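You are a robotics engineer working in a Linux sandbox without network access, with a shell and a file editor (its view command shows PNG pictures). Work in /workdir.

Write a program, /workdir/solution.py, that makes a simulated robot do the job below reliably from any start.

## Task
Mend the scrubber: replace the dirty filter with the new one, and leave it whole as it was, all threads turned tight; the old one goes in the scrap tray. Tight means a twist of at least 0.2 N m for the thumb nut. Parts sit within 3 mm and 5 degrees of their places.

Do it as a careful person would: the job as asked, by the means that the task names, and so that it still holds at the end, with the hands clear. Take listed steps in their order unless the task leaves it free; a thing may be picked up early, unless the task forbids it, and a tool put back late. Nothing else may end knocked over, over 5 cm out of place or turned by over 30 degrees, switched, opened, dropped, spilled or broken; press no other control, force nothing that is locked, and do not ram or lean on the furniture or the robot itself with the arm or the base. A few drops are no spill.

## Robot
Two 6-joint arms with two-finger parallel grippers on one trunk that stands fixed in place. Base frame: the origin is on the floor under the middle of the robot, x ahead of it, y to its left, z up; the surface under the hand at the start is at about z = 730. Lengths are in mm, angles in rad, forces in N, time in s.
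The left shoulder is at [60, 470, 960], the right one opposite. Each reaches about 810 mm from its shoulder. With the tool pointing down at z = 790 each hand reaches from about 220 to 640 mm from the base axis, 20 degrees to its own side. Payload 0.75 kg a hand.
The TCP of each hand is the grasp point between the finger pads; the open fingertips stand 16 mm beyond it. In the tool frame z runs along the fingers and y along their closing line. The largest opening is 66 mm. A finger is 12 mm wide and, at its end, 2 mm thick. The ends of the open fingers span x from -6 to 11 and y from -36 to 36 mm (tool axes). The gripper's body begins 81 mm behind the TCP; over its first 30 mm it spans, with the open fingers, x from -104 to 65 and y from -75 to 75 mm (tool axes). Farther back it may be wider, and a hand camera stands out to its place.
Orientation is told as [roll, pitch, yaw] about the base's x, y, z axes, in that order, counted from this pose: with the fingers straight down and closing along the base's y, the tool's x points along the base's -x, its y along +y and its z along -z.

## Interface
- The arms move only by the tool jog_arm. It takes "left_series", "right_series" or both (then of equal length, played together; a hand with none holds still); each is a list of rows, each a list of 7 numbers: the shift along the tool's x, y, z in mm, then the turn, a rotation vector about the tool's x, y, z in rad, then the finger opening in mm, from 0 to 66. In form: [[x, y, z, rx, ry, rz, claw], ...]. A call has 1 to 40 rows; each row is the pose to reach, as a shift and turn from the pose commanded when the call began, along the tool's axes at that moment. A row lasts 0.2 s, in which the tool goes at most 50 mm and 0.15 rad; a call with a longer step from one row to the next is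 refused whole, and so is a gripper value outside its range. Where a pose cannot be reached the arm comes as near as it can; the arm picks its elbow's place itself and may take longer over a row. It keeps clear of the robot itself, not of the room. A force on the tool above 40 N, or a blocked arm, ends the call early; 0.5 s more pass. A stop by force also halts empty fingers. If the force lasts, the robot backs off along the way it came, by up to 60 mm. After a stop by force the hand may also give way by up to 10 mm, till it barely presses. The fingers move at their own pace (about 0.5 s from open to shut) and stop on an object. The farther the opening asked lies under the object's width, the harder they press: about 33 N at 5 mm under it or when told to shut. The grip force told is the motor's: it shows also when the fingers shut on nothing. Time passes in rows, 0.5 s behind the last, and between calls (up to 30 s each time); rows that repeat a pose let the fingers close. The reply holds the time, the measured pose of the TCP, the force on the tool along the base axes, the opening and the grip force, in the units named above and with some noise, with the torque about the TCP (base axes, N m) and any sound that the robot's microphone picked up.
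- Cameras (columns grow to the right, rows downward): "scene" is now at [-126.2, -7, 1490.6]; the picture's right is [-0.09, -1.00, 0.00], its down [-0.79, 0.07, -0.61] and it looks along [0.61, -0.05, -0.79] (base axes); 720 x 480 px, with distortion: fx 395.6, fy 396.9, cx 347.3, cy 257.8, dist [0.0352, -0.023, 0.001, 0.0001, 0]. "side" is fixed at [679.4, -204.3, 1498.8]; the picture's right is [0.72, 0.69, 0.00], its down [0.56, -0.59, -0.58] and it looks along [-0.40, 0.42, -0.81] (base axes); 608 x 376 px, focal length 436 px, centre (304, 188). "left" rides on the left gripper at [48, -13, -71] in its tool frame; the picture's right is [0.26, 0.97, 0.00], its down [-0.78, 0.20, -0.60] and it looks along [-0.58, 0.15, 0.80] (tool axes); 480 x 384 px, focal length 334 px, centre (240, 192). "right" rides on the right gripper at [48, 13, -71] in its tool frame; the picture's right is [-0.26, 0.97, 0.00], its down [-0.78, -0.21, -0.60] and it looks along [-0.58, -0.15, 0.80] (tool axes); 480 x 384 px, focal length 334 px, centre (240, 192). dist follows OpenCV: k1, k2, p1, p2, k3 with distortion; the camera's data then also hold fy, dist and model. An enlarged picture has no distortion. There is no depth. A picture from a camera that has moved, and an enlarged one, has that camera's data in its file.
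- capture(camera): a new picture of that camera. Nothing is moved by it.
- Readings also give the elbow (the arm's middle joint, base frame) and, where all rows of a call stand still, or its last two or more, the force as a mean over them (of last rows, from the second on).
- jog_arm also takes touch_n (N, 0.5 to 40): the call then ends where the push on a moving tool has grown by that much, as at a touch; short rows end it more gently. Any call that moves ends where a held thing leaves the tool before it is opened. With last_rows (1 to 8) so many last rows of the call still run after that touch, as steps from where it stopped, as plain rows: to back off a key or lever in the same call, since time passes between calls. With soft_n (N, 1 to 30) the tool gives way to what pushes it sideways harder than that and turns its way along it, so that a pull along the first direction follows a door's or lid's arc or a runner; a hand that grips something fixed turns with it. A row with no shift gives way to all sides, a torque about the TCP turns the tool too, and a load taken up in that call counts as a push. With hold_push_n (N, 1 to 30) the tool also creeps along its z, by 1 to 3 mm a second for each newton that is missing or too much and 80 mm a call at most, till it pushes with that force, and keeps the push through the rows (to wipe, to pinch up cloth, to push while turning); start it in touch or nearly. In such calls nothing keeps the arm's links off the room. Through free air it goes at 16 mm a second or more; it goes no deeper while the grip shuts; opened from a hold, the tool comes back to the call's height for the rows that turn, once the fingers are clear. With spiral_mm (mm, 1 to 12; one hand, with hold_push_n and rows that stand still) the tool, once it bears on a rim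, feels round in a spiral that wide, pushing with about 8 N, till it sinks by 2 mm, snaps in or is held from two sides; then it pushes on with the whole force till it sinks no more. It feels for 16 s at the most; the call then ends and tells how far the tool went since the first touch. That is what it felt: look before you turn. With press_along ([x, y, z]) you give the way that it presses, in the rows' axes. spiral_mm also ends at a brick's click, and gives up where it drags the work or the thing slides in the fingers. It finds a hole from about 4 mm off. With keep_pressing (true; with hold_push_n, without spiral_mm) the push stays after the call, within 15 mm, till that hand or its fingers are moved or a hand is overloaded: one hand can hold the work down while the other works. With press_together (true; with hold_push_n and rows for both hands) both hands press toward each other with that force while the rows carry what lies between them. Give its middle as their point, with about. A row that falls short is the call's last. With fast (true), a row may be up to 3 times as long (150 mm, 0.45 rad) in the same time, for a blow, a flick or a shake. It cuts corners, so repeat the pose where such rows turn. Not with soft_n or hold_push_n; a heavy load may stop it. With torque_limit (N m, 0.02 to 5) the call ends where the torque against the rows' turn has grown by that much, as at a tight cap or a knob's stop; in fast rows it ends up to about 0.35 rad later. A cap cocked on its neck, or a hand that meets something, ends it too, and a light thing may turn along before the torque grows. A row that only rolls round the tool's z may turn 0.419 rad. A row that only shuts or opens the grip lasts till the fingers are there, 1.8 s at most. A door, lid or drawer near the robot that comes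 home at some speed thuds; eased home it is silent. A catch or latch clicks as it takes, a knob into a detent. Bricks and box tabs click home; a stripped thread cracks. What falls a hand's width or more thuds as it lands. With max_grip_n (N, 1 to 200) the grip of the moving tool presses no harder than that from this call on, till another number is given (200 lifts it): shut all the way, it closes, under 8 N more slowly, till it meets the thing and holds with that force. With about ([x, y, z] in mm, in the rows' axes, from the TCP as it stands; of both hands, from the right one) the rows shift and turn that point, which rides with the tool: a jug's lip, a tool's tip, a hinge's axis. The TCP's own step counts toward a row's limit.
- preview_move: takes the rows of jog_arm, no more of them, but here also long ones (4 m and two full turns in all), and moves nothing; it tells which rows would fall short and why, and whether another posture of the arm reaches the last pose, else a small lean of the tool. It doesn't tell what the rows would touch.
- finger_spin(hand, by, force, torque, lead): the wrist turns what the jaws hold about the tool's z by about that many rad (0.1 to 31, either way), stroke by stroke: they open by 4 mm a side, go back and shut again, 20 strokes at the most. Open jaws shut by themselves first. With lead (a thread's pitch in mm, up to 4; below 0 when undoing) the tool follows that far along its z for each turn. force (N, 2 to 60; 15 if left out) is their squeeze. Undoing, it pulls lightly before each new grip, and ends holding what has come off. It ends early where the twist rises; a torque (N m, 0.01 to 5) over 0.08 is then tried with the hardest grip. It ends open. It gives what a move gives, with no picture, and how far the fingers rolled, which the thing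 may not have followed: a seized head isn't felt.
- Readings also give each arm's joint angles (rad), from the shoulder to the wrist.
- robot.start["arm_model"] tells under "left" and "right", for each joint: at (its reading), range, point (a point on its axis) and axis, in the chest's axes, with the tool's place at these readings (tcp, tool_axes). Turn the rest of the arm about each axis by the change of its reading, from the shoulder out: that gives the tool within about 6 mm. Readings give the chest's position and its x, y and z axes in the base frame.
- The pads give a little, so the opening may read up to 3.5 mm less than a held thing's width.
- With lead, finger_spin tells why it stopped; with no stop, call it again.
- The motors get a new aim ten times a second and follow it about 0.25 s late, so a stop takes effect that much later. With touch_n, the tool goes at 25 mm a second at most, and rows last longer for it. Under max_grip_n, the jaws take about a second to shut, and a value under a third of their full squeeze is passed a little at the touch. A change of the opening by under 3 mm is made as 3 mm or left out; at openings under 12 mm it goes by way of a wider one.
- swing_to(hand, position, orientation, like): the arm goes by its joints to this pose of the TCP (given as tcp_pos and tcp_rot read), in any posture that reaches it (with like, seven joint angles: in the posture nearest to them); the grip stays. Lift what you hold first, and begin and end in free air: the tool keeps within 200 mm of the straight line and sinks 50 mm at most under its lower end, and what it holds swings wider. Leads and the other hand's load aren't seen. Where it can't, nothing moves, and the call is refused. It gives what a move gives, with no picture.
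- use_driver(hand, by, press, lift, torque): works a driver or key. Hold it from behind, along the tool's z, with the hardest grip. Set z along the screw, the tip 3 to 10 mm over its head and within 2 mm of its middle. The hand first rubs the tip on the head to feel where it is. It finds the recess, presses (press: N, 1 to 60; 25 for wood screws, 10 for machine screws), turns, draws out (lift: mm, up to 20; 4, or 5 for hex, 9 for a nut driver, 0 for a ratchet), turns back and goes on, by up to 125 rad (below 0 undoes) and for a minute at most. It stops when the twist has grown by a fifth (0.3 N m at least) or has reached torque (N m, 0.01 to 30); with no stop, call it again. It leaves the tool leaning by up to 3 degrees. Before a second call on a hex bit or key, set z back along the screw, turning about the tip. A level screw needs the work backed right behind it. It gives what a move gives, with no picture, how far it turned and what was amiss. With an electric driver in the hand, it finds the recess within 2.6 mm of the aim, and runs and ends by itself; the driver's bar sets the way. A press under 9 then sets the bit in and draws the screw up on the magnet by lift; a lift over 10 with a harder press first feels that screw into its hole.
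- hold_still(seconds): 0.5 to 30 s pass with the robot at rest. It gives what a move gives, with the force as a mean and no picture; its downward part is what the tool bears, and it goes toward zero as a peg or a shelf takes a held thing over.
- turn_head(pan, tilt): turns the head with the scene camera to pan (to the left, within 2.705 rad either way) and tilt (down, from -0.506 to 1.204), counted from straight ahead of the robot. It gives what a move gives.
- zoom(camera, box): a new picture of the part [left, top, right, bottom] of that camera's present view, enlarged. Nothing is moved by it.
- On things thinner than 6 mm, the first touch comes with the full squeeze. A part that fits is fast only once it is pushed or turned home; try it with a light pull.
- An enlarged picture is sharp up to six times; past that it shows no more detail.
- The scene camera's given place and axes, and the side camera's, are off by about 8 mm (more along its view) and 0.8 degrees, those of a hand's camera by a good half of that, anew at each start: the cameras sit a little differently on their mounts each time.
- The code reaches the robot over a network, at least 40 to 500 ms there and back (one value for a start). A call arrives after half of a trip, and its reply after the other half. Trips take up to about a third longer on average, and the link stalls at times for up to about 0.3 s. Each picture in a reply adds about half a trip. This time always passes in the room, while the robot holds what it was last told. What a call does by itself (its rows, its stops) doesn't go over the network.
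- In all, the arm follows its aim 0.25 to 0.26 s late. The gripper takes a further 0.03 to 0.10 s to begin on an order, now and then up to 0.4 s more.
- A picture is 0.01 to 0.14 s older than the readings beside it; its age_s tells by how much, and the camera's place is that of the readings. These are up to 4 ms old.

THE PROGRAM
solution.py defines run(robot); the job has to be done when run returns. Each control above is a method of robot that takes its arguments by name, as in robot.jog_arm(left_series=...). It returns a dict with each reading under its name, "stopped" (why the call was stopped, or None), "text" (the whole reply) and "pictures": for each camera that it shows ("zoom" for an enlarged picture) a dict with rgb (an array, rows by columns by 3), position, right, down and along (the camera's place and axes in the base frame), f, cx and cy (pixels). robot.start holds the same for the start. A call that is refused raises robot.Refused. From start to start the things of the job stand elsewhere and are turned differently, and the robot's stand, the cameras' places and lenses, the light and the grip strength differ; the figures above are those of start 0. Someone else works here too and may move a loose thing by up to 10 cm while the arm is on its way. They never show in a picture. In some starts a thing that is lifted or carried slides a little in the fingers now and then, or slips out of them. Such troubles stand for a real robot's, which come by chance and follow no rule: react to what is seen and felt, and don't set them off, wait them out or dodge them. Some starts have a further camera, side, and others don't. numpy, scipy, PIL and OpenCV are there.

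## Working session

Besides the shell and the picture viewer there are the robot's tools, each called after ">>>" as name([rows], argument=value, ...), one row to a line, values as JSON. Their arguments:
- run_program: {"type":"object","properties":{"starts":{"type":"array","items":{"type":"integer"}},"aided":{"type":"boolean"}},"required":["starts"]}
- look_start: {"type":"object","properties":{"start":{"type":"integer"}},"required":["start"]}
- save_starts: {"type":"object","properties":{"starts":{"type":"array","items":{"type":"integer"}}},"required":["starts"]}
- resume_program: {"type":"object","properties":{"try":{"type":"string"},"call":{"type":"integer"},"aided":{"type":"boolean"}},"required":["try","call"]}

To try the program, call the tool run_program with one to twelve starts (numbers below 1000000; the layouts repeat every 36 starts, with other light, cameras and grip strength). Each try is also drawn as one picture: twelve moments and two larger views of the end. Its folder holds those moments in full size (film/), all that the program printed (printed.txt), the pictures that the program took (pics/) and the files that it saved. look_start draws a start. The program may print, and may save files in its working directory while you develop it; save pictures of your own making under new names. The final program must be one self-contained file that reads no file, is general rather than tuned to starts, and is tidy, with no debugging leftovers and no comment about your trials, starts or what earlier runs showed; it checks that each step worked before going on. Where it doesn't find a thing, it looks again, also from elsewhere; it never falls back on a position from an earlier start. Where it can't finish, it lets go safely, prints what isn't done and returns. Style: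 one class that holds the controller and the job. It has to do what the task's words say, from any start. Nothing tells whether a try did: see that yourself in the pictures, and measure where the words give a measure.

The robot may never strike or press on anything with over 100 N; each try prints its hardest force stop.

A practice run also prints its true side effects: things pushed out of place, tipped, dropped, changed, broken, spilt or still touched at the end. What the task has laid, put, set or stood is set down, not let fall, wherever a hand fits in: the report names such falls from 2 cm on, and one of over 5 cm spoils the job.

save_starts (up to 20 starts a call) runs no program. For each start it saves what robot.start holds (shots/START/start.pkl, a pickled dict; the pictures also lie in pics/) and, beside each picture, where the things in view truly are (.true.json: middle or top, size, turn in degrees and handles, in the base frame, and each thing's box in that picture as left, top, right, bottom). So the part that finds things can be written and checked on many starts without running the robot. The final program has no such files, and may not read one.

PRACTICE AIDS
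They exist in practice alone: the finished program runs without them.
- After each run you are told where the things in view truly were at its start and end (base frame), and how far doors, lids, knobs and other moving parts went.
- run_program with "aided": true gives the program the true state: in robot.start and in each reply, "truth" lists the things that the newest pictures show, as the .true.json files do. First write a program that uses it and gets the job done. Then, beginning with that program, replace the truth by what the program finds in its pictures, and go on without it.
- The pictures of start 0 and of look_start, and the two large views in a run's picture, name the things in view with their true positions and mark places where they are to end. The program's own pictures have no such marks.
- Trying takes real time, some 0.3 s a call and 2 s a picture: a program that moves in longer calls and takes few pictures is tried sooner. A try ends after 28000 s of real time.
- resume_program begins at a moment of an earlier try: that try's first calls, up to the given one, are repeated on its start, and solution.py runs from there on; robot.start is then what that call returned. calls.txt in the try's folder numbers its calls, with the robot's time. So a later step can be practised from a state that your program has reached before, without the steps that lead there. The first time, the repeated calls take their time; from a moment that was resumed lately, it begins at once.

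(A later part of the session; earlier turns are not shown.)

View /tmp/a.png

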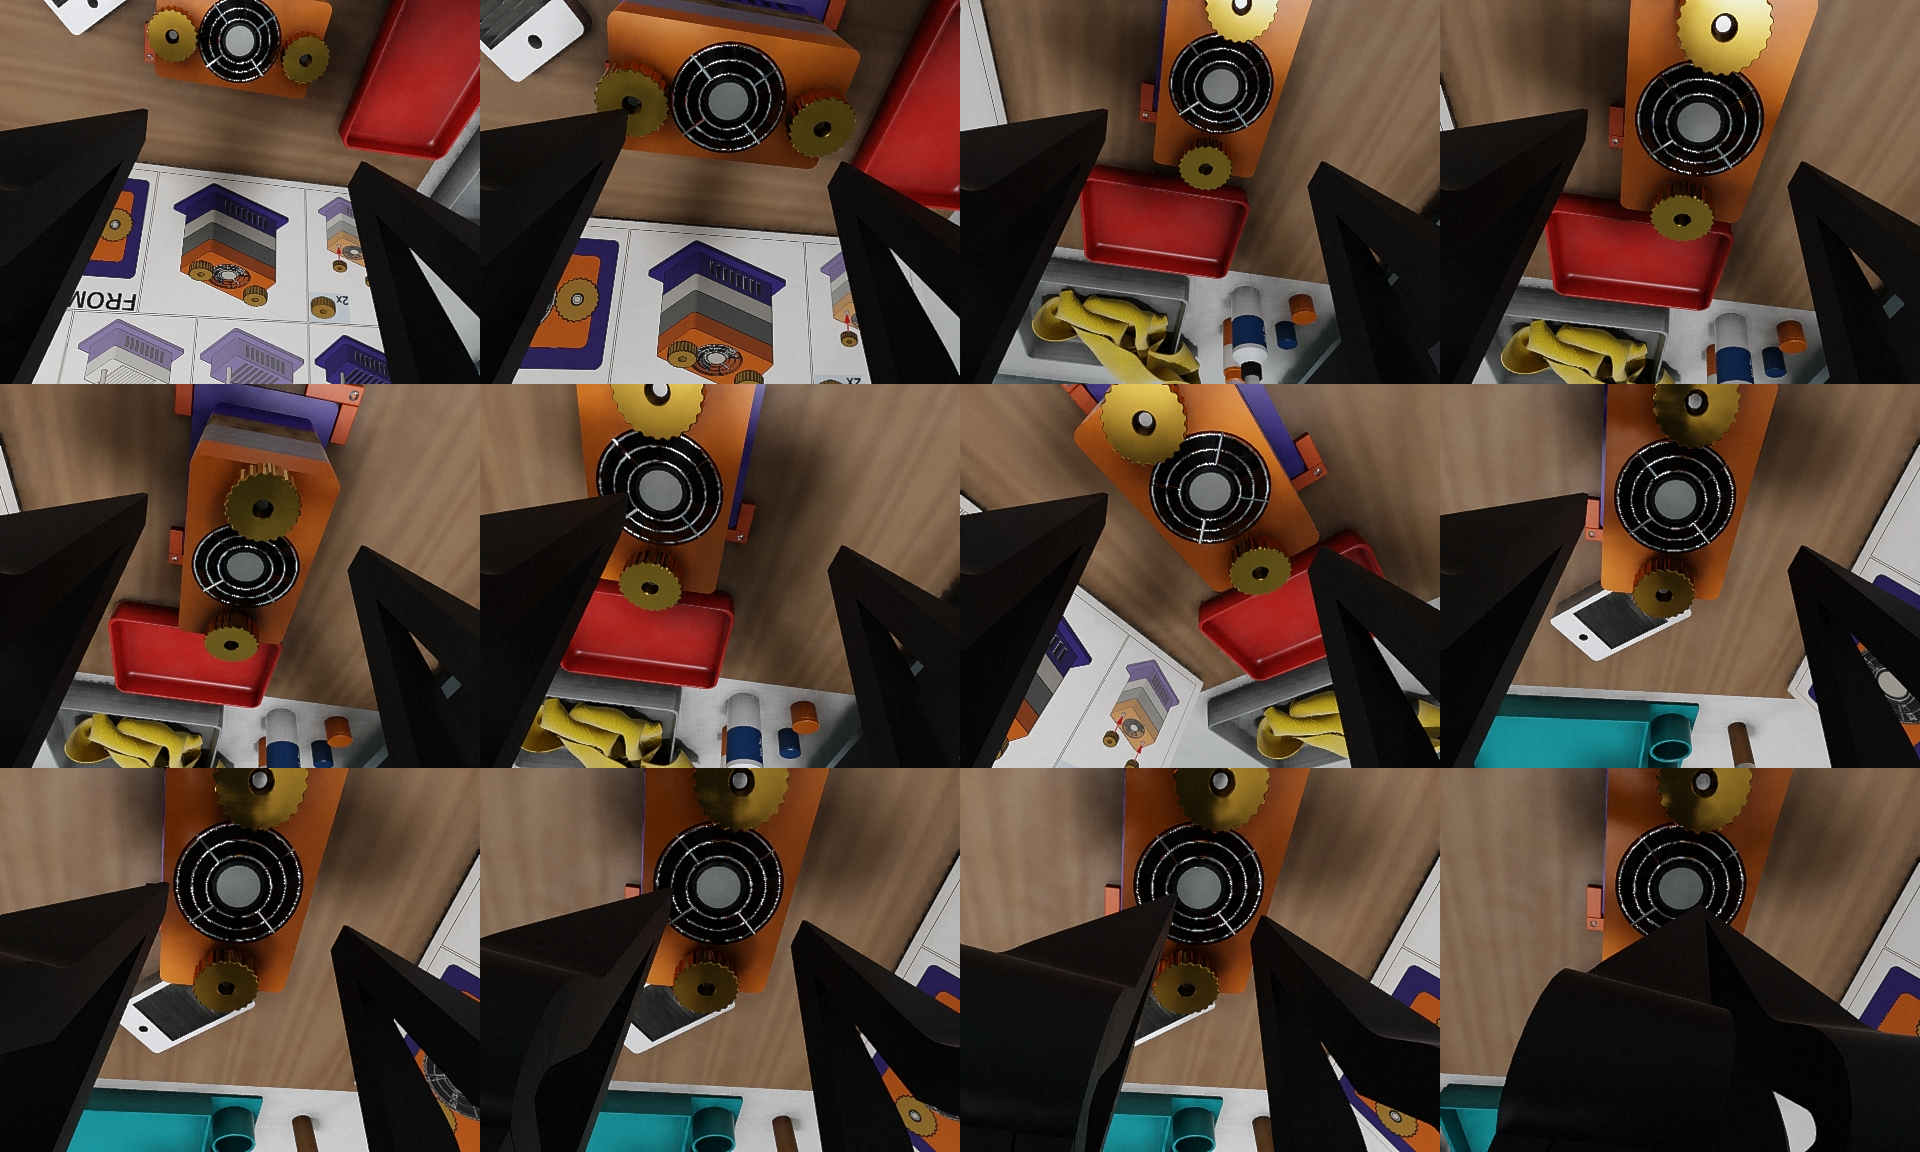

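```bash
cd /workdir/dev; cat > kin.py <<'EOF'
import numpy as np
from scipy.spatial.transform import Rotation as Rot
R0=np.diag([-1.,1,-1])
J6=[0,1,3,4,5,6]
def rpy(r,p,y): return Rot.from_euler('xyz',[r,p,y]).as_matrix()@R0
def rv(v): return Rot.from_rotvec(v).as_matrix()
def lg(R): return Rot.from_matrix(R).as_rotvec()
class Kin:
    def __init__(s,m,chest=(0,0,960)):
        s.q0=np.array(m['at'])[J6]; s.pt=np.array(m['point'])[J6]+chest
        s.ax=np.array(m['axis'])[J6]; s.ax/=np.linalg.norm(s.ax,axis=1)[:,None]
        s.tcp=np.array(m['tcp'])+chest; u,_,v=np.linalg.svd(np.array(m['tool_axes']).T); s.R=u@v
        s.rng=np.array(m['range'])[J6]
    def fk(s,q,jac=False):
        R=np.eye(3); t=np.zeros(3); P=[];A=[]
        for i in range(6):
            P.append(R@s.pt[i]+t); A.append(R@s.ax[i])
            Ri=rv(s.ax[i]*(q[i]-s.q0[i])); t=t+R@(s.pt[i]-Ri@s.pt[i]); R=R@Ri
        p=R@s.tcp+t
        if jac: return p,R@s.R,np.array([np.r_[np.cross(a,p-o),a] for a,o in zip(A,P)]).T
        return p,R@s.R
    def ik(s,p,R,q):
        q=np.array(q,float)
        for i in range(50):
            p1,R1,J=s.fk(q,True); e=np.r_[p-p1,lg(R@R1.T)*200]; J[3:]*=200
            dq=np.linalg.solve(J.T@J+1e-1*np.eye(6),J.T@e); dq*=min(1,0.3/max(abs(dq).max(),1e-9)); q+=dq
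            if abs(dq).max()<1e-7: break
        return q
EOF
cat > an1.py <<'EOF'
import pickle,sys
from kin import *
np.set_printoptions(precision=1,suppress=True,linewidth=200)
log=pickle.load(open(sys.argv[1],'rb'))
st=log[0][2]; K=Kin(st['arm_model']['left'])
qc=K.q0.copy(); pc,Rc=K.fk(qc); qp=qc.copy()
for n,k,r in log[1:]:
    if 'left_tcp_pos' not in r: continue
    if n=='jog_arm' and 'left_series' in k:
        row=np.array(k['left_series'][-1]); pc=pc+Rc@row[:3]; Rc=Rc@rv(row[3:6]); qc=K.ik(pc,Rc,qc)
    q=np.array(r['left_joint angles'])[J6]
    q2=K.ik(np.array(r['left_tcp_pos']),rpy(*r['left_tcp_rot']),q)
    p,R,J=K.fk(q2,True); J[:3]/=1000
    tau=J.T@np.r_[r['left_wrist_force'],r['left_moment']]
    print(n[:4],'dq',(q2-qp)*1e3,'cmd-q',(qc-q2)*1e3,'tau',np.round(tau*10,1)); qp=q2
EOF
python3 an1.py ../runs/004_start0/log.pkl | head -95
```

```text
jog_ dq [ 0.5 -0.9  1.1 -0.4 -1.8 -1.2] cmd-q [-0.5  0.9 -1.1  0.4  1.8  1.2] tau [-1.4 -0.6  4.5 -0.5  4.  -0.3]
jog_ dq [ 197.3  515.6 -257.6   -1.8 -258.3  198. ] cmd-q [  1.6  14.  -17.5   5.1  -3.1   6.5] tau [ 2.2  9.9 22.1  0.5 14.7 -0. ]
jog_ dq [  0.7  18.5 -25.4   4.3  -1.3   8.2] cmd-q [ 3.   9.1 -9.8  5.  -5.9  4. ] tau [-2.1  6.9 21.7 -1.5 15.6 -0.5]
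hold dq [ 0.4 -0.2  0.1 -0.3 -2.7  0.5] cmd-q [ 2.6  9.3 -9.9  5.3 -3.3  3.5] tau [ 0.5  7.7 21.6  0.1 15.7 -0.1]
jog_ dq [   5.5   57.9  119.5    0.2 -190.2    4.4] cmd-q [-1.1  7.7 13.2  5.7 -9.1 -4.3] tau [ -3.  -13.4  -9.7  -1.9  -0.7  -0.4]
jog_ dq [-0.5  4.  15.6  0.1 -4.  -7.5] cmd-q [ -5.    1.2  22.7   5.6 -12.   -4.3] tau [ -1.  -14.8 -10.4  -0.2  -1.7  -0.1]
hold dq [-0.3 -0.5  4.7  0.3 -1.4 -0.4] cmd-q [ -4.7   1.7  17.9   5.3 -10.6  -3.9] tau [ 6.3 -7.6 -6.1  2.4 -0.7  0. ]
jog_ dq [  -7.4  -28.8 -109.     2.   181.9 1559. ] cmd-q [ -1.5 -38.8  -0.8   2.6   0.5   8.2] tau [ 1.5 13.2  7.7  0.5 -0.7  0.3]
jog_ dq [  2.6 -41.3 -14.   -3.7   8.8  19.6] cmd-q [  0.  -35.7  -8.2   3.3   3.4   0.8] tau [ 2.4 16.4  9.4  0.8 -0.6 -0.3]
hold dq [-0.1 -1.8  0.6 -0.3 -1.7 -0. ] cmd-q [  0.1 -34.   -8.8   3.6   5.    0.8] tau [-3.7 15.2  7.3 -1.9 -1.9 -0.1]
jog_ dq [   1.4    3.6   73.2   -0.3 -122.3    1.1] cmd-q [  0.5   4.7  15.9   5.5 -11.7  -8.3] tau [-0.8 -8.5 -9.4 -0.6 -2.9 -0.1]
jog_ dq [  0.2  39.6  26.6   0.8 -22.9  -6.5] cmd-q [  0.6   5.3  12.1   6.3  -5.  -10.7] tau [-2.5 -4.2  0.3 -1.   1.9  0.2]
hold dq [ 0.8  1.7  2.3 -0.5 -1.8  1. ] cmd-q [ -0.2   3.6   9.8   6.8  -3.2 -11.7] tau [-2.5 -4.7  1.1 -1.   2.6  0.1]
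jog_ dq [  0.2  35.2  46.    3.3 -78.6  -8.9] cmd-q [-1.   7.  10.8  5.3 -8.9 -6.5] tau [ 3.8 -6.6 -5.1  1.  -0.4 -0.2]
jog_ dq [-1.9  6.   0.7  1.6 -5.4 -2.5] cmd-q [-0.2  4.3 11.1  2.  -9.   1.5] tau [ -1.  -10.4  -5.9  -0.8   0.8   0.2]
hold dq [ 0.5  0.6  3.6 -1.6 -5.5  1.1] cmd-q [-0.7  3.7  7.4  3.7 -3.5  0.4] tau [  1.7 -13.1 -14.1   0.4  -4.5  -0.2]
jog_ dq [  32.4   75.9 -137.3    0.5   65.6   39.4] cmd-q [ 3.7  7.2 -8.1  1.7  2.9  4.7] tau [-2.3  6.9 21.4 -0.7 14.1 -0.1]
jog_ dq [  6.1   5.7 -19.4  -4.1  10.7   9.3] cmd-q [ 2.   5.5 -5.   3.6 -0.8 -0.6] tau [-4.5  9.8 22.9 -1.6 14.2  0. ]
hold dq [ 0.9  1.9 -6.6  0.   4.7 -1.1] cmd-q [ 1.1  3.6  1.6  3.6 -5.5  0.6] tau [ 2.5  3.3 17.9  1.5 12.9  0.1]
jog_ dq [   8.  -104.5  252.7    0.5 -119.     8.2] cmd-q [  2.  -39.   16.4   5.1  -9.3  -0.9] tau [  1.9  -2.1 -19.3   0.5 -13.1  -0.1]
jog_ dq [  2.5 -46.7  19.1  -0.8  -8.1   1.5] cmd-q [  0.1 -35.5  12.2   7.2  -4.5  -3.5] tau [  2.1  -6.9 -20.3   0.2 -11.6  -0.2]
hold dq [ 0.2 -0.7 -0.2 -0.   0.9  0.2] cmd-q [ -0.  -34.8  12.3   7.2  -5.4  -3.7] tau [  0.1   3.4 -12.   -0.8 -10.4  -0.3]
jog_ dq [-86.5  -6.9  19.4   6.2  -7.9 -90.1] cmd-q [ -4.4 -35.6  11.2   6.1  -3.3  -6.6] tau [ -1.2  -4.3 -22.9  -0.6 -14.3   0.1]
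jog_ dq [-7.4 -0.7  2.   3.1 -1.4 -8.7] cmd-q [ -0.5 -36.3   8.1  -0.8   0.1   1.2] tau [  1.4   0.9 -15.6   0.7 -11.6   0.5]
hold dq [-0.3 -0.9  0.5 -0.   0.4 -0.3] cmd-q [ -0.2 -35.4   7.6  -0.8  -0.4   1.5] tau [ -5.5   2.6 -16.1  -1.7 -12.8   0.5]
jog_ dq [  40.8   29.8 -120.6   -7.6   59.9   44.2] cmd-q [ 3.7  8.4 -4.6 -1.6 -1.4  6.4] tau [ 1.7  9.3 22.2  0.7 12.7 -0.1]
jog_ dq [  4.7  41.1 -11.5  -3.8   2.6   5.8] cmd-q [ 2.5 11.4 -6.5  3.  -4.3  4.6] tau [ 2.7 11.5 25.8  0.2 15.1  0.1]
hold dq [ 0.3  2.4 -2.5  0.   0.1  0.3] cmd-q [ 2.2  9.  -4.1  3.  -4.3  4.3] tau [ 3.6 10.1 22.1  0.6 12.9 -0.6]
jog_ dq [   1.4    0.3  -19.7    1.3   32.6 -753. ] cmd-q [ -0.9  -9.3  -3.8   6.4  -0.8 -14.9] tau [ 0.3 11.2 18.2  0.2  8.7 -0.1]
jog_ dq [ -1.    1.2  -3.8   5.3   6.1 -26.8] cmd-q [ -3.1 -28.5  -0.2   4.7  -3.1  -7.4] tau [-0.8  5.  -0.9  0.1 -2.7  0.1]
hold dq [-0.1 -1.2  0.6 -0.2 -1.5 -0. ] cmd-q [ -3.  -27.3  -0.8   4.9  -1.6  -7.4] tau [ 5.2  7.4 -0.1  2.4 -3.1 -0. ]
jog_ dq [   -2.4   -11.5    -3.3    -4.5    -0.1 -1592.9] cmd-q [ -2.4 -33.1   4.2   7.2  -1.   -6.4] tau [  4.2  -3.6 -22.6   0.9 -15.6  -0.2]
jog_ dq [ 0.2 -5.5  3.1  1.9  0.3 -2.4] cmd-q [ -2.  -33.4   6.1   7.3  -0.6  -3. ] tau [-0.8  5.8 -7.5 -0.7 -9.2  0. ]
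hold dq [-0.5 -1.2  0.4  2.3  2.7 -1.2] cmd-q [ -1.5 -32.2   5.7   5.1  -3.3  -1.8] tau [ 4.1  9.1  0.7  0.9 -4.3 -0.2]
jog_ dq [   0.8   -2.     1.8   -3.    -2.6 -754.2] cmd-q [ -1.1 -29.3   5.5   5.3  -3.2 -12.6] tau [-2.5  0.7 -9.  -0.6 -8.5  0.2]
jog_ dq [ -0.2  -1.2   1.5   3.7  -1.3 -20.4] cmd-q [ -0.5 -25.2   3.9   1.9  -1.9  -2.9] tau [  1.5   1.7 -11.9   0.4  -9.7   0.3]
hold dq [-0.1 -0.5  0.2  0.   0.3 -0.1] cmd-q [ -0.4 -24.7   3.7   1.9  -2.2  -2.7] tau [ -6.2  -2.6 -12.7  -2.3  -8.3   0.1]
jog_ dq [ -1.3   0.8  13.9  -3.9 -32.1   7.1] cmd-q [ 1.7 -2.2  8.2  2.4 -7.9  0. ] tau [ -0.2  -6.9 -10.5   0.2  -4.7   0. ]
jog_ dq [  1.4  11.4   4.5  -1.  -10.2   1.7] cmd-q [ 2.4  8.9  8.   3.9 -3.3  1.1] tau [  1.1 -16.9 -13.5   0.5  -2.3  -0.1]
hold dq [ 0.5 -0.5  2.7 -0.  -2.2  0.5] cmd-q [ 1.9  9.4  5.3  4.  -1.1  0.6] tau [-1.3 -8.5 -6.2 -0.5 -0.4 -0.1]
jog_ dq [-34.9 -19.5 119.9   0.1 -44.5 -34.5] cmd-q [ -2.9 -33.3  12.9   4.8  -6.3  -4.3] tau [ -0.3   0.3 -19.9   0.  -14.4  -0. ]
jog_ dq [ -5.9 -42.6  10.4  -0.1  -6.7  -6.2] cmd-q [ -2.3 -33.5  10.1   6.6  -4.8  -3.3] tau [ -1.7  -3.2 -19.3  -1.  -12.5   0.1]
hold dq [-0.3 -0.9  0.5 -0.   0.4 -0.3] cmd-q [ -2.  -32.7   9.7   6.6  -5.2  -3. ] tau [  4.6   3.  -15.7   1.1 -12.9  -0.4]
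jog_ dq [137.4 -88.7  19.2   0.2  61.2 137.2] cmd-q [  2.6 -31.5   9.9   3.5  -0.2   4.1] tau [  0.3  -4.  -22.    0.1 -15.4  -0.2]
jog_ dq [ 3.2 -2.   3.6 -1.5  5.9  3.7] cmd-q [  2.8 -27.8   7.1   6.4  -1.6   4.2] tau [ -0.5   2.3 -14.3  -0.5 -12.6  -0.2]
hold dq [-0.5 -1.   0.5  1.8  1.6 -1.2] cmd-q [  3.3 -26.9   6.5   4.6  -3.1   5.4] tau [ 2.2  4.3 -8.2  0.4 -9.  -0.3]
jog_ dq [ -92.5  128.2 -132.4    1.9  -17.4  -86. ] cmd-q [ -4.   10.1 -14.5   6.3   1.5  -8.7] tau [ 0.4  5.3 20.6  0.5 14.6  0.1]
jog_ dq [ -6.7  43.5 -37.1   0.3   9.2 -13.9] cmd-q [-3.4  4.7 -2.4  5.1 -0.9 -6.7] tau [-0.5  7.5 21.2 -0.2 12.8 -0.2]
hold dq [-0.2  0.6 -1.4  0.   0.8 -0.2] cmd-q [-3.2  4.1 -1.   5.1 -1.7 -6.5] tau [ 2.   0.9 12.6  1.5  9.1  0.3]
jog_ dq [-1.1  0.6 -0.3  0.  -0.3 -3.2] cmd-q [-3.6  5.8 -4.7  5.1  0.3 -4.9] tau [ 5.  -0.3  9.8  2.3  7.9  0. ]
jog_ dq [-2.1  2.7 -5.9  1.6  4.5 -2.7] cmd-q [-3.   5.3 -2.7  3.4 -2.4 -3.7] tau [ 2.2  8.8 24.7  1.4 14.8  0.4]
jog_ dq [-1.2  2.6 -2.3 -1.6 -1.7 -0.6] cmd-q [-3.3  4.9 -4.4  5.1  1.  -4.6] tau [-1.5  4.4 21.5 -0.2 14.6  0.3]
jog_ dq [-1.4  1.8 -5.1  0.   3.2 -1.4] cmd-q [-3.4  5.3 -3.3  5.1 -0.4 -4.7] tau [ 0.6  6.  22.6  0.6 14.8  0.3]
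jog_ dq [-1.4  3.  -5.3  0.   2.4 -1.4] cmd-q [-3.5  4.5 -2.   5.1 -1.  -4.8] tau [-0.9  6.5 22.7  0.2 14.3  0.3]
jog_ dq [-2.   2.2 -2.5  0.   0.3 -2. ] cmd-q [-2.9  4.6 -3.6  5.1  0.5 -4.2] tau [ 1.1  5.2 20.6  0.4 13.4  0.2]
jog_ dq [-0.2  0.6 -1.4  0.   0.8 -0.2] cmd-q [-1.3  1.8  1.9  5.1 -2.2 -2.5] tau [-1.7  1.7 11.9 -0.5  8.  -0. ]
jog_ dq [-0.   0.5 -0.9  0.   0.4 -0. ] cmd-q [ 0.3 -1.   6.7  5.1 -4.3 -1. ] tau [ 0.5 -3.6 -3.2  0.3 -1.   0. ]
jog_ dq [ 2.1 -0.3  0.9 -0.7  0.2  1.4] cmd-q [-0.3 -2.9  9.8  5.8 -6.2 -0.9] tau [-0.3 -2.9 -4.3 -0.  -2.1 -0.2]
jog_ dq [ 0.3  0.7  0.6  0.9  0.8 -0. ] cmd-q [ 0.9 -5.8 13.2  4.8 -8.8  0.7] tau [ -2.6 -12.5 -14.4  -0.7  -5.2  -0.2]
jog_ dq [ 0.8 -1.3  5.9  0.  -4.6  0.8] cmd-q [ 1.6 -6.7 11.3  4.8 -6.   1.4] tau [ -6.7  -8.  -13.7  -2.2  -6.5   0.3]
jog_ dq [ 1.3  1.1  2.6 -1.1  0.6  1.7] cmd-q [  1.8 -10.   12.6   5.9  -8.3   1.2] tau [ -1.8  -6.  -12.4  -0.4  -6.4  -0.3]
jog_ dq [1.4 0.6 1.4 0.9 0.1 1.1] cmd-q [  1.9 -12.8  15.1   5.  -10.1   1.6] tau [  2.4 -10.2 -15.8   0.7  -7.4  -0.3]
jog_ dq [ 2.  -1.2  9.3 -0.3 -3.1  2.1] cmd-q [  1.4 -13.7   9.7   5.3  -8.7   1. ] tau [  2.5  -7.  -14.4   0.8  -7.4  -0.2]
jog_ dq [ 0.5 -0.8  5.   0.  -4.2  0.5] cmd-q [ -0.4 -15.6   9.4   5.3  -6.6  -0.8] tau [ -0.1 -10.  -17.9   0.1  -9.   -0.1]
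jog_ dq [-0.5  0.   2.8  0.3 -0.  -0.6] cmd-q [ -1.2 -18.2  11.2   5.   -8.6  -1.5] tau [  0.2  -9.1 -18.9   0.3 -10.1   0.1]
jog_ dq [-0.4 -0.2  6.4  0.1 -4.8 -0.5] cmd-q [ -2.  -20.5   9.4   4.9  -5.8  -2.4] tau [  2.3  -3.  -16.4   0.9 -10.8   0. ]
jog_ dq [ 0.4  0.4 -0.4 -1.4  1.5  0.9] cmd-q [ -3.7 -23.5  14.4   6.3  -9.4  -4.6] tau [  2.1  -3.7 -15.8   0.6 -10.5   0. ]
jog_ dq [-1.7 -0.3  1.7  0.8 -0.7 -0.9] cmd-q [ -3.3 -25.7  17.4   5.5 -10.8  -4.9] tau [  0.1 -12.6 -24.6   0.7 -13.    0.6]
jog_ dq [-0.6 -0.4  6.8 -0.3 -1.5  0.6] cmd-q [ -4.1 -27.9  15.1   5.8 -11.3  -6.8] tau [ -0.4  -2.5 -17.2  -0.1 -11.6   0. ]
jog_ dq [-0.1 -0.7  1.3 -0.  -0.6 -0.1] cmd-q [ -2.7 -24.7   9.2   5.8  -8.7  -5.4] tau [ -0.1  -2.  -10.2   0.   -6.9   0.3]
jog_ dq [ 0.  -0.1 -0.1  0.   0.2 -0. ] cmd-q [ -1.4 -22.    4.7   5.8  -6.9  -4.1] tau [ 0.   0.1 -2.5  0.5 -1.5  0.2]
jog_ dq [-0.5 -0.8  0.8  1.4 -1.5 -1.1] cmd-q [  0.5 -18.6  -0.7   4.4  -3.3  -1.7] tau [-4.5  6.6  5.4 -1.5  1.2  0.2]
jog_ dq [ 0.7 -0.3 -5.6 -1.9  1.8  0.4] cmd-q [  1.  -15.8   0.3   6.3  -3.1  -0.9] tau [ 0.5  9.2 16.4  0.6  8.1  0.1]
jog_ dq [ 0.2 -0.2 -5.4  1.3  2.7 -0.3] cmd-q [  2.1 -13.    1.    5.   -3.7   0.7] tau [ 0.7  9.9 15.5  0.4  6.9  0.1]
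jog_ dq [ 0.2  0.6 -2.1  0.   1.5  0.2] cmd-q [  3.1 -11.   -1.5   5.   -3.1   1.8] tau [ 3.5 12.9 17.8  1.7  7.7  0.2]
jog_ dq [ 1.8 -0.1 -2.7 -0.3  0.   0.9] cmd-q [ 2.6 -8.3 -3.5  5.3 -1.   2.2] tau [-0.5  7.7 17.3  0.2  9.5  0.1]
jog_ dq [ 0.4 -0.5 -7.2 -0.3  5.   0.5] cmd-q [ 3.5 -5.1 -0.9  5.5 -3.9  3. ] tau [-2.2  6.9 16.9 -0.6  9.8 -0. ]
jog_ dq [ 1.5  0.2 -1.1  0.   0.9  1.5] cmd-q [ 1.9 -6.7 -1.   5.5 -2.3  1.5] tau [-3.5  8.5 11.6 -1.1  4.8 -0.1]
jog_ dq [ 0.1  0.  -0.7  0.   0.7  0.1] cmd-q [ 1.8 -8.  -1.5  5.5 -0.5  1.3] tau [-5.9  1.2  3.6 -2.   1.5  0.1]
jog_ dq [ 0.1  0.1 -0.6  0.3  3.3  0. ] cmd-q [ 1.7 -9.4 -2.2  5.2 -1.2  1.3] tau [-2.2  8.2 11.7 -0.6  4.8 -0.3]
jog_ dq [ 0.2 -0.5  0.1  0.   0.3  0.2] cmd-q [  1.5 -10.2  -3.6   5.2   1.    1.2] tau [-1.3  1.6  4.2 -0.6  1.7 -0.1]
jog_ dq [ 0.1  0.  -0.7  0.   0.7  0.1] cmd-q [  1.4 -11.5  -4.1   5.2   2.8   1. ] tau [-0.8  6.4  6.2 -0.4  1.1  0. ]
jog_ dq [ 0.5  0.3 -1.2 -1.1  5.3  0.9] cmd-q [  0.8 -13.1  -4.1   6.3   0.1   0.1] tau [ 0.3  8.6 12.2  0.   4.8 -0.2]
jog_ dq [-0.2 -0.  -0.7  1.4 -0.8 -0.6] cmd-q [  1.  -11.8  -2.2   4.9  -1.6   0.7] tau [-5.9  7.4 11.5 -2.4  5.4 -0.2]
jog_ dq [ 0.1  0.4 -1.7  0.   1.4  0.1] cmd-q [  0.9 -10.9   0.7   4.9  -5.5   0.6] tau [-2.2  2.6  7.3 -0.6  4.9 -0. ]
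jog_ dq [ 0.8  0.  -0.4 -1.6 -0.9  1.4] cmd-q [ 0.1 -9.5  2.3  6.6 -7.1 -0.8] tau [-0.1  8.1 10.7  0.3  5.4  0.1]
jog_ dq [ 0.2 -1.3  2.   1.1 -5.  -0.2] cmd-q [-0.1 -6.9  1.5  5.5 -4.6 -0.6] tau [-5.1 -2.7 -3.3 -2.2 -0.6  0. ]
jog_ dq [0. 0. 0. 0. 0. 0.] cmd-q [-0.1 -5.6  2.8  5.5 -7.1 -0.6] tau [-1.7 -1.  -1.9 -0.9 -0.3 -0.4]
jog_ dq [ 0.1  0.3 -0.5  0.   0.2  0.1] cmd-q [-0.2 -4.6  4.4  5.5 -9.9 -0.7] tau [ 4.1  1.8  3.5  1.3  2.6 -0.2]
jog_ dq [-0.  -0.3 -0.3 -0.4 -3.7  0.1] cmd-q [-0.2 -3.   5.9  5.9 -8.7 -0.8] tau [ 0.2 -7.  -6.7  0.  -1.3  0.2]
jog_ dq [-0.6  0.2  0.4  1.4 -2.1 -1. ] cmd-q [ 0.3 -1.8  6.7  4.5 -9.1  0.2] tau [-1.1 -4.4 -5.2 -0.3 -1.2  0.1]
jog_ dq [ 0.7  1.2 -1.1 -1.4  1.4  1.1] cmd-q [ -0.3  -3.1   7.8   5.9 -10.5  -0.9] tau [-1.1 -2.2 -1.6 -0.5  0.5 -0.1]
jog_ dq [ 0.3 -0.7  5.2 -0.3 -7.3  0.4] cmd-q [-0.6 -2.3  2.6  6.2 -3.2 -1.3] tau [  7.   -5.2 -10.2   2.6  -4.9   0.1]
jog_ dq [-0.2  1.1  0.5 -0.  -1.6 -0.2] cmd-q [-0.4 -3.5  2.1  6.2 -1.6 -1.1] tau [  5.3  -6.5 -10.9   1.8  -5.1  -0.3]
jog_ dq [ 0.   0.   1.4 -0.  -1.4  0. ] cmd-q [-0.4 -3.5  0.8  6.2 -0.2 -1.2] tau [-1.7 -5.9 -8.3 -0.6 -3.1 -0.1]
```

```bash
cd /workdir/dev; python3 -c "
import pickle
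for i in range(0,36,3):
    s=pickle.load(open(f'../shots/{i}/start.pkl','rb'))
    print(i,[(c,p['f'],p['cx'],p['cy'],p['rgb'].shape[:2],'dist' in p) for c,p in s['pictures'].items() if c!='side'], s['pictures']['scene']['position'], s['head pan, tilt'])
"
cat > vis.py <<'EOF'
import numpy as np, cv2
from kin import *
def camR(p):
    u,_,v=np.linalg.svd(np.array([p['right'],p['down'],p['along']]).T); return u@v
def proj(p,C):
    x=C[...,0]/C[...,2]; y=C[...,1]/C[...,2]
    if 'dist' in p:
        k1,k2,p1,p2,k3=p['dist']; r=x*x+y*y; g=1+r*(k1+r*(k2+r*k3))
        x,y=x*g+2*p1*x*y+p2*(r+2*x*x), y*g+p1*(r+2*y*y)+2*p2*x*y
    return np.stack([p['cx']-.5+p['f']*x,p['cy']-.5+p.get('fy',p['f'])*y],-1)
def rrect(a,b,r,z,step=1.5):
    P=[];T=[]
    for k in range(4):
        Rk=rv([0,0,k*np.pi/2]); u,v=(a,b) if k%2==0 else (b,a)
        for t in np.arange(-(v-r)+step/2,v-r,step): P.append(Rk@[u,t,z]); T.append(Rk@[0,1,0])
        n=max(1,int(r*1.57/step))
        for t in (np.arange(n)+.5)/n*np.pi/2: P.append(Rk@[u-r+r*np.cos(t),v-r+r*np.sin(t),z]); T.append(Rk@[-np.sin(t),np.cos(t),0])
    return np.array(P),np.array(T)
def circ(x,y,r,z,step=1.5):
    t=np.linspace(0,2*np.pi,max(12,int(2*np.pi*r/step)),endpoint=False)
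    return np.c_[x+r*np.cos(t),y+r*np.sin(t),z+0*t],np.c_[-np.sin(t),np.cos(t),0*t]
def cat(*L): return np.vstack([l[0] for l in L]),np.vstack([l[1] for l in L])
def fit(p,R,t,P,T,Ls=(20,12,8,5,3,3,2,2)):
    img=cv2.GaussianBlur(np.sqrt(p['rgb'].astype(np.float32)+8)*16,(0,0),0.7); H,W=img.shape[:2]
    for L in Ls:
        C=P@R.T+t; u=proj(p,C); tg=proj(p,C+0.1*T@R.T)-u; tg/=np.linalg.norm(tg,axis=1)[:,None]; n=np.c_[tg[:,1],-tg[:,0]]
        s=np.arange(-L-1,L+1.01,0.5); g=(u[:,None]+s[None,:,None]*n[:,None]).astype(np.float32)
        pr=sum(cv2.remap(img,g[...,0]+np.float32(o*tg[:,0:1]),g[...,1]+np.float32(o*tg[:,1:2]),cv2.INTER_LINEAR,borderMode=cv2.BORDER_REPLICATE) for o in(-1.5,0,1.5))/3
        gr=np.linalg.norm(pr[:,2:]-pr[:,:-2],axis=2); sc=s[1:-1]
        k=np.argmax((gr*np.exp(-.5*(sc/L)**2))[:,1:-1],1)+1; i=np.arange(len(k))
        a,b,c=gr[i,k-1],gr[i,k],gr[i,k+1]; d=sc[k]+.25*np.clip((a-c)/np.minimum(a-2*b+c,-1e-6),-2,2)
        ok=(u[:,0]>3)&(u[:,0]<W-4)&(u[:,1]>3)&(u[:,1]<H-4)&(b>4)
        J=np.zeros((len(P),6))
        for j in range(6):
            e=np.zeros(6); e[j]=1e-3
            J[:,j]=((proj(p,C+e[:3]+np.cross(e[3:]/40,C-t))-u)*n).sum(1)/1e-3
        x=np.zeros(6)
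        for it in range(10):
            r=d-J@x; w=ok/(1+(r/max(.4,L/4))**2)**2
            x=np.linalg.solve(J.T@(J*w[:,None])+np.eye(6)*L*.05,J.T@(w*d))
        t=t+x[:3]; R=rv(x[3:]/40)@R
    r=d-J@x
    return R,t,r,ok
def draw(p,R,t,P,sc=2,col=None):
    im=cv2.resize(p['rgb'][...,::-1],None,fx=sc,fy=sc,interpolation=cv2.INTER_CUBIC)
    for i,q in enumerate(proj(p,P@R.T+t)): cv2.circle(im,tuple(int(v) for v in np.round((q+.5)*sc-.5)),1,(0,255,0) if col is None or col[i] else (255,0,255),-1)
    return im
def rectify(p,R,t,z=0,s=8,a=56,b=36):
    X,Y=np.meshgrid(np.arange(-a,a,1/s),np.arange(b,-b,-1/s))
    u=proj(p,np.stack([X,Y,z+0*X],-1)@R.T+t).astype(np.float32)
    return cv2.remap(p['rgb'][...,::-1],u[...,0],u[...,1],cv2.INTER_CUBIC)
EOF
cat > an2.py <<'EOF'
import pickle,sys
from vis import *
np.set_printoptions(precision=2,suppress=True,linewidth=200)
log=pickle.load(open(sys.argv[1],'rb'))
Ro=rv([0,0,-np.pi/2]); po=np.array([380,85,823.])
P,T=cat(rrect(46,27,4,0),circ(0,0,23,0),circ(0,0,8,0))
m=np.hypot(abs(P[:,0])-36,P[:,1])>15; P=P[m];T=T[m]
ims=[];E=np.eye(3);e=np.zeros(3)
for n,k,r in log[1:]:
    if 'left_tcp_pos' in r: last=r
    if n=='capture':
        p=r['pictures']['left']; Rc=camR(p); pc=p['position']
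        best=None
        for tr in range(30):
            rs=np.random.RandomState(tr)
            R=Rc.T@E.T@Ro; t=(po-pc-e)@E@Rc+(rs.randn(3)*3 if tr else 0)
            R,t,res,ok=fit(p,R,t,P,T); sc=(ok&(abs(res)<.6)).sum()
            if best is None or sc>best[0]: best=sc,R,t,res,ok
        sc,R,t,res,ok=best
        Rt=Ro@R.T; pt=po-Rt@t; E=Rt@Rc.T; e=pt-pc
        tcp=np.array(last['left_tcp_pos'])
        print(sc,ok.sum(),tcp,last['left_tcp_rot'][2],'E',np.degrees(lg(E)),'cam',e,'tcp',pt+E@(tcp-pc)-tcp)
        ims.append((draw(p,R,t,P,1,ok&(abs(res)<.6)),rectify(p,R,t)))
cv2.imwrite('/tmp/a.png',np.vstack([np.hstack([i[0] for i in ims[r*4:r*4+4]]) for r in range(2)]))
cv2.imwrite('/tmp/b.png',np.hstack([ims[1][1],ims[5][1]]))
EOF
python3 an2.py ../runs/004_start0/log.pkl
```

```text
0 [('scene', 395.6, 347.3, 257.8, (480, 720), True), ('right', 333.8, 240.0, 192.0, (384, 480), False), ('left', 333.8, 240.0, 192.0, (384, 480), False)] [-126.2   -7.  1490.6] [-0.086, 0.915]
3 [('scene', 306.3, 347.3, 257.8, (480, 720), True), ('right', 333.8, 240.0, 192.0, (384, 480), False), ('left', 333.8, 240.0, 192.0, (384, 480), False)] [-129.9  -20.8 1489.1] [-0.262, 0.934]
6 [('scene', 373.9, 347.3, 257.8, (480, 720), True), ('right', 333.8, 240.0, 192.0, (384, 480), False), ('left', 333.8, 240.0, 192.0, (384, 480), False)] [-133.3  -18.1 1484.6] [-0.241, 0.991]
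9 [('scene', 395.6, 347.3, 257.8, (480, 720), True), ('right', 333.8, 240.0, 192.0, (384, 480), False), ('left', 333.8, 240.0, 192.0, (384, 480), False)] [-127.1   15.3 1490.8] [0.188, 0.911]
12 [('scene', 355.1, 347.3, 257.8, (480, 720), True), ('right', 333.8, 240.0, 192.0, (384, 480), False), ('left', 333.8, 240.0, 192.0, (384, 480), False)] [-130.3  -12.9 1486.7] [-0.168, 0.963]
15 [('scene', 394.7, 347.3, 257.8, (480, 720), True), ('right', 333.8, 240.0, 192.0, (384, 480), False), ('left', 333.8, 240.0, 192.0, (384, 480), False)] [-131.3   28.2 1490.2] [0.356, 0.92]
18 [('scene', 359.1, 347.3, 257.8, (480, 720), True), ('right', 333.8, 240.0, 192.0, (384, 480), False), ('left', 333.8, 240.0, 192.0, (384, 480), False)] [-1.2570e+02  1.2000e+00  1.4909e+03] [0.016, 0.911]
21 [('scene', 337.8, 347.3, 257.8, (480, 720), True), ('right', 333.8, 240.0, 192.0, (384, 480), False), ('left', 333.8, 240.0, 192.0, (384, 480), False)] [-129.4   -3.9 1486.5] [-0.051, 0.967]
24 [('scene', 384.2, 347.3, 257.8, (480, 720), True), ('right', 333.8, 240.0, 192.0, (384, 480), False), ('left', 333.8, 240.0, 192.0, (384, 480), False)] [-142.4   28.4 1479.2] [0.414, 1.065]
27 [('scene', 306.5, 347.3, 257.8, (480, 720), True), ('right', 333.8, 240.0, 192.0, (384, 480), False), ('left', 333.8, 240.0, 192.0, (384, 480), False)] [-144.8  -19.8 1474.6] [-0.309, 1.133]
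30 [('scene', 306.1, 347.3, 257.8, (480, 720), True), ('right', 333.8, 240.0, 192.0, (384, 480), False), ('left', 333.8, 240.0, 192.0, (384, 480), False)] [-136.8   26.6 1483.6] [0.363, 1.004]
33 [('scene', 350.4, 347.3, 257.8, (480, 720), True), ('right', 333.8, 240.0, 192.0, (384, 480), False), ('left', 333.8, 240.0, 192.0, (384, 480), False)] [-137.5   26.7 1483. ] [0.367, 1.012]
141 186 [381.6  84.  950. ] 0.004 E [ 3.12 -0.75 -4.72] cam [-0.03 -4.31 -0.62] tcp [ 1.93 -4.48  0.71]
153 260 [379.   83.3 878.3] -0.004 E [ 3.26 -1.9  -5.51] cam [-5.56 -4.99 -1.01] tcp [-2.09 -5.75  1.3 ]
186 223 [380.2  86.4 950. ] 1.579 E [ 2.51 -1.9  -4.78] cam [ 0.1  -6.58 -0.88] tcp [ 6.61 -2.61  0.96]
189 238 [379.9  84.8 897.6] 1.572 E [ 2.52 -1.58 -5.36] cam [ 0.03 -7.54 -0.42] tcp [ 6.63 -3.52  1.5 ]
187 243 [379.7  85.1 862.4] 1.564 E [ 2.87 -2.55 -5.71] cam [-2.55 -8.7  -0.35] tcp [ 5.53 -4.31  1.75]
160 267 [379.7  53.8 865.9] 1.571 E [ 2.81 -1.93 -5.45] cam [-0.84 -9.1  -0.4 ] tcp [ 6.29 -4.77  1.74]
160 209 [349.5  84.8 866. ] 1.57 E [ 3.1  -0.82 -5.92] cam [ 1.41 -9.5  -0.3 ] tcp [ 7.58 -4.71  2.27]
112 176 [380.2 115.9 864.1] 1.569 E [ 2.58 -1.52 -5.87] cam [-0.5  -8.45 -0.78] tcp [ 6.48 -4.27  1.2 ]
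193 244 [379.9  85.3 865.5] 1.569 E [ 2.78 -2.9  -5.65] cam [-3.3  -8.48 -0.12] tcp [ 5.2  -4.17  1.85]
167 245 [378.5  84.8 871.8] 0.791 E [ 2.67  0.94 -5.84] cam [ 1.64 -7.22  0.27] tcp [ 4.95 -6.52  1.9 ]
133 218 [380.1  85.  880.9] -0.803 E [-5.35  4.54 -9.61] cam [13.9  22.31  6.45] tcp [2.69 9.43 6.61]
126 207 [379.8  84.8 881.8] -1.578 E [-22.41  14.53  -8.56] cam [ 42.14  62.65 -10.78] tcp [17.66 39.21 13.52]
118 205 [381.3  84.  870. ] -1.571 E [-26.38  13.52  -9.99] cam [ 37.53  69.22 -19.08] tcp [12.81 42.72 10.35]
114 203 [380.1 116.1 864.5] -1.571 E [-14.93  22.61  -7.75] cam [54.45 54.23 12.99] tcp [21.18 37.95 29.57]
61 157 [319.7  86.4 901.2] -1.571 E [-8.53 30.91 -6.63] cam [80.9  35.3  16.61] tcp [38.42 26.32 29.4 ]
126 217 [382.   82.7 865.9] -1.571 E [-10.47  33.64  -6.06] cam [78.48 37.76  9.62] tcp [34.28 26.9  25.67]
124 204 [381.5  81.5 863.1] -1.574 E [-11.61  35.67  -5.94] cam [78.19 33.31 -0.16] tcp [32.24 21.41 18.18]
128 209 [381.4  81.5 862.8] -1.574 E [-13.46  34.96  -5.96] cam [75.31 36.5  -4.52] tcp [30.49 22.64 15.34]
125 207 [381.3  81.5 861.7] -1.574 E [-10.85  38.    -5.86] cam [80.9  29.9  -3.56] tcp [32.35 18.96 15.45]
127 204 [381.4  81.5 861. ] -1.574 E [-13.72  37.14  -5.81] cam [77.82 36.44 -7.11] tcp [30.71 22.4  14.29]
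94 195 [381.3  81.6 860.6] -1.574 E [-17.25  41.62  -5.04] cam [ 83.98  43.24 -14.79] tcp [34.32 26.01 12.89]
79 164 [380.5  81.4 860.7] -1.574 E [-17.47  45.3   -4.54] cam [ 87.58  33.13 -21.88] tcp [35.43 16.1   8.78]
99 169 [380.7  81.5 860.5] -1.574 E [-21.57  39.88  -5.  ] cam [ 80.21  38.92 -16.42] tcp [33.89 17.87 15.49]
```

View /tmp/b.png

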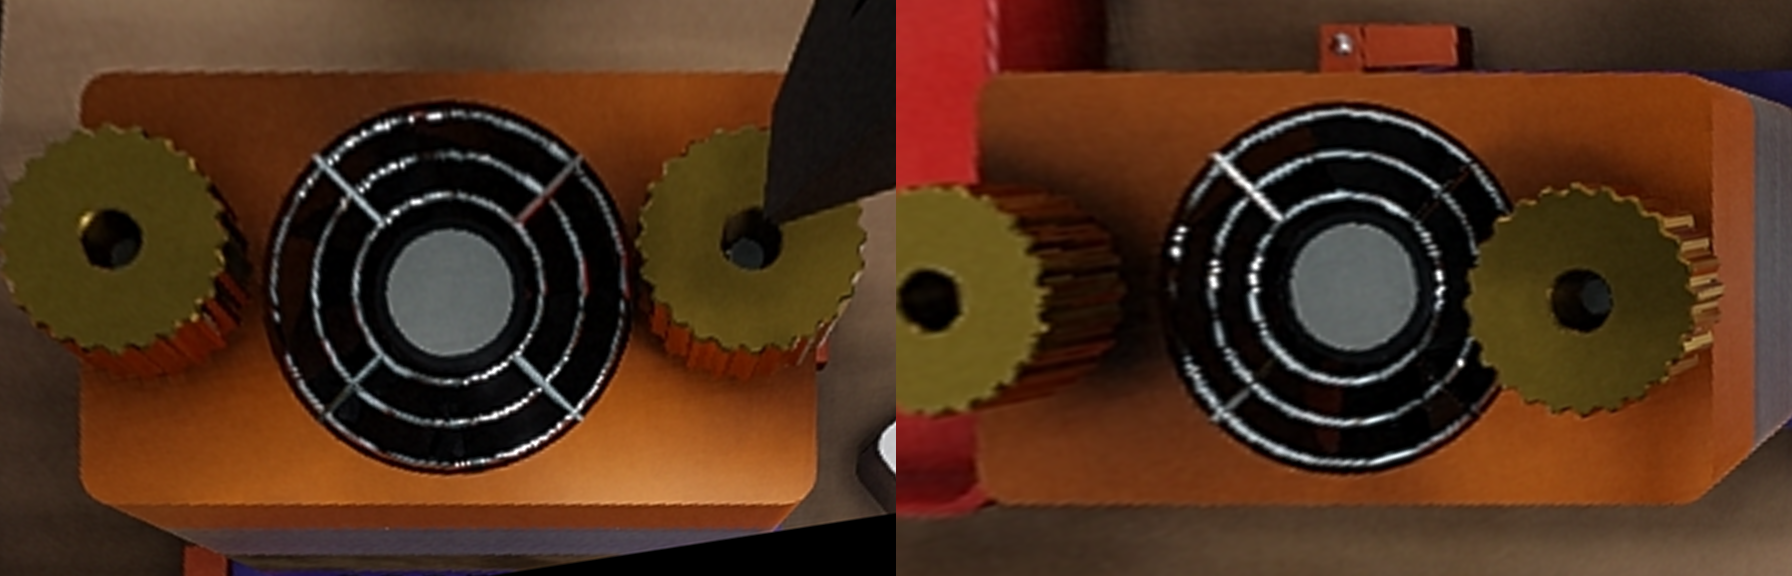

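```bash
cd /workdir; python3 -c "
import cv2,numpy as np
def g(i,c):
    im=cv2.imread(f'shots/{i}/pics/000_{c}.png'); return np.uint8(255*(im/255.)**0.6)
ims=[g(i,'left') for i in (1,2,3,4)]+[g(i,'right') for i in (1,2,3,4)]
cv2.imwrite('/tmp/a.png',np.vstack([np.hstack(ims[r*4:r*4+4]) for r in range(2)]))
ims=[np.uint8(255*(cv2.imread(f'runs/004_start0/pics/{i}_left.png')/255.)**0.45) for i in (133,140)]
cv2.imwrite('/tmp/b.png',cv2.resize(np.hstack(ims),None,fx=2,fy=2,interpolation=cv2.INTER_CUBIC))
"
```

```text
(no output)
```

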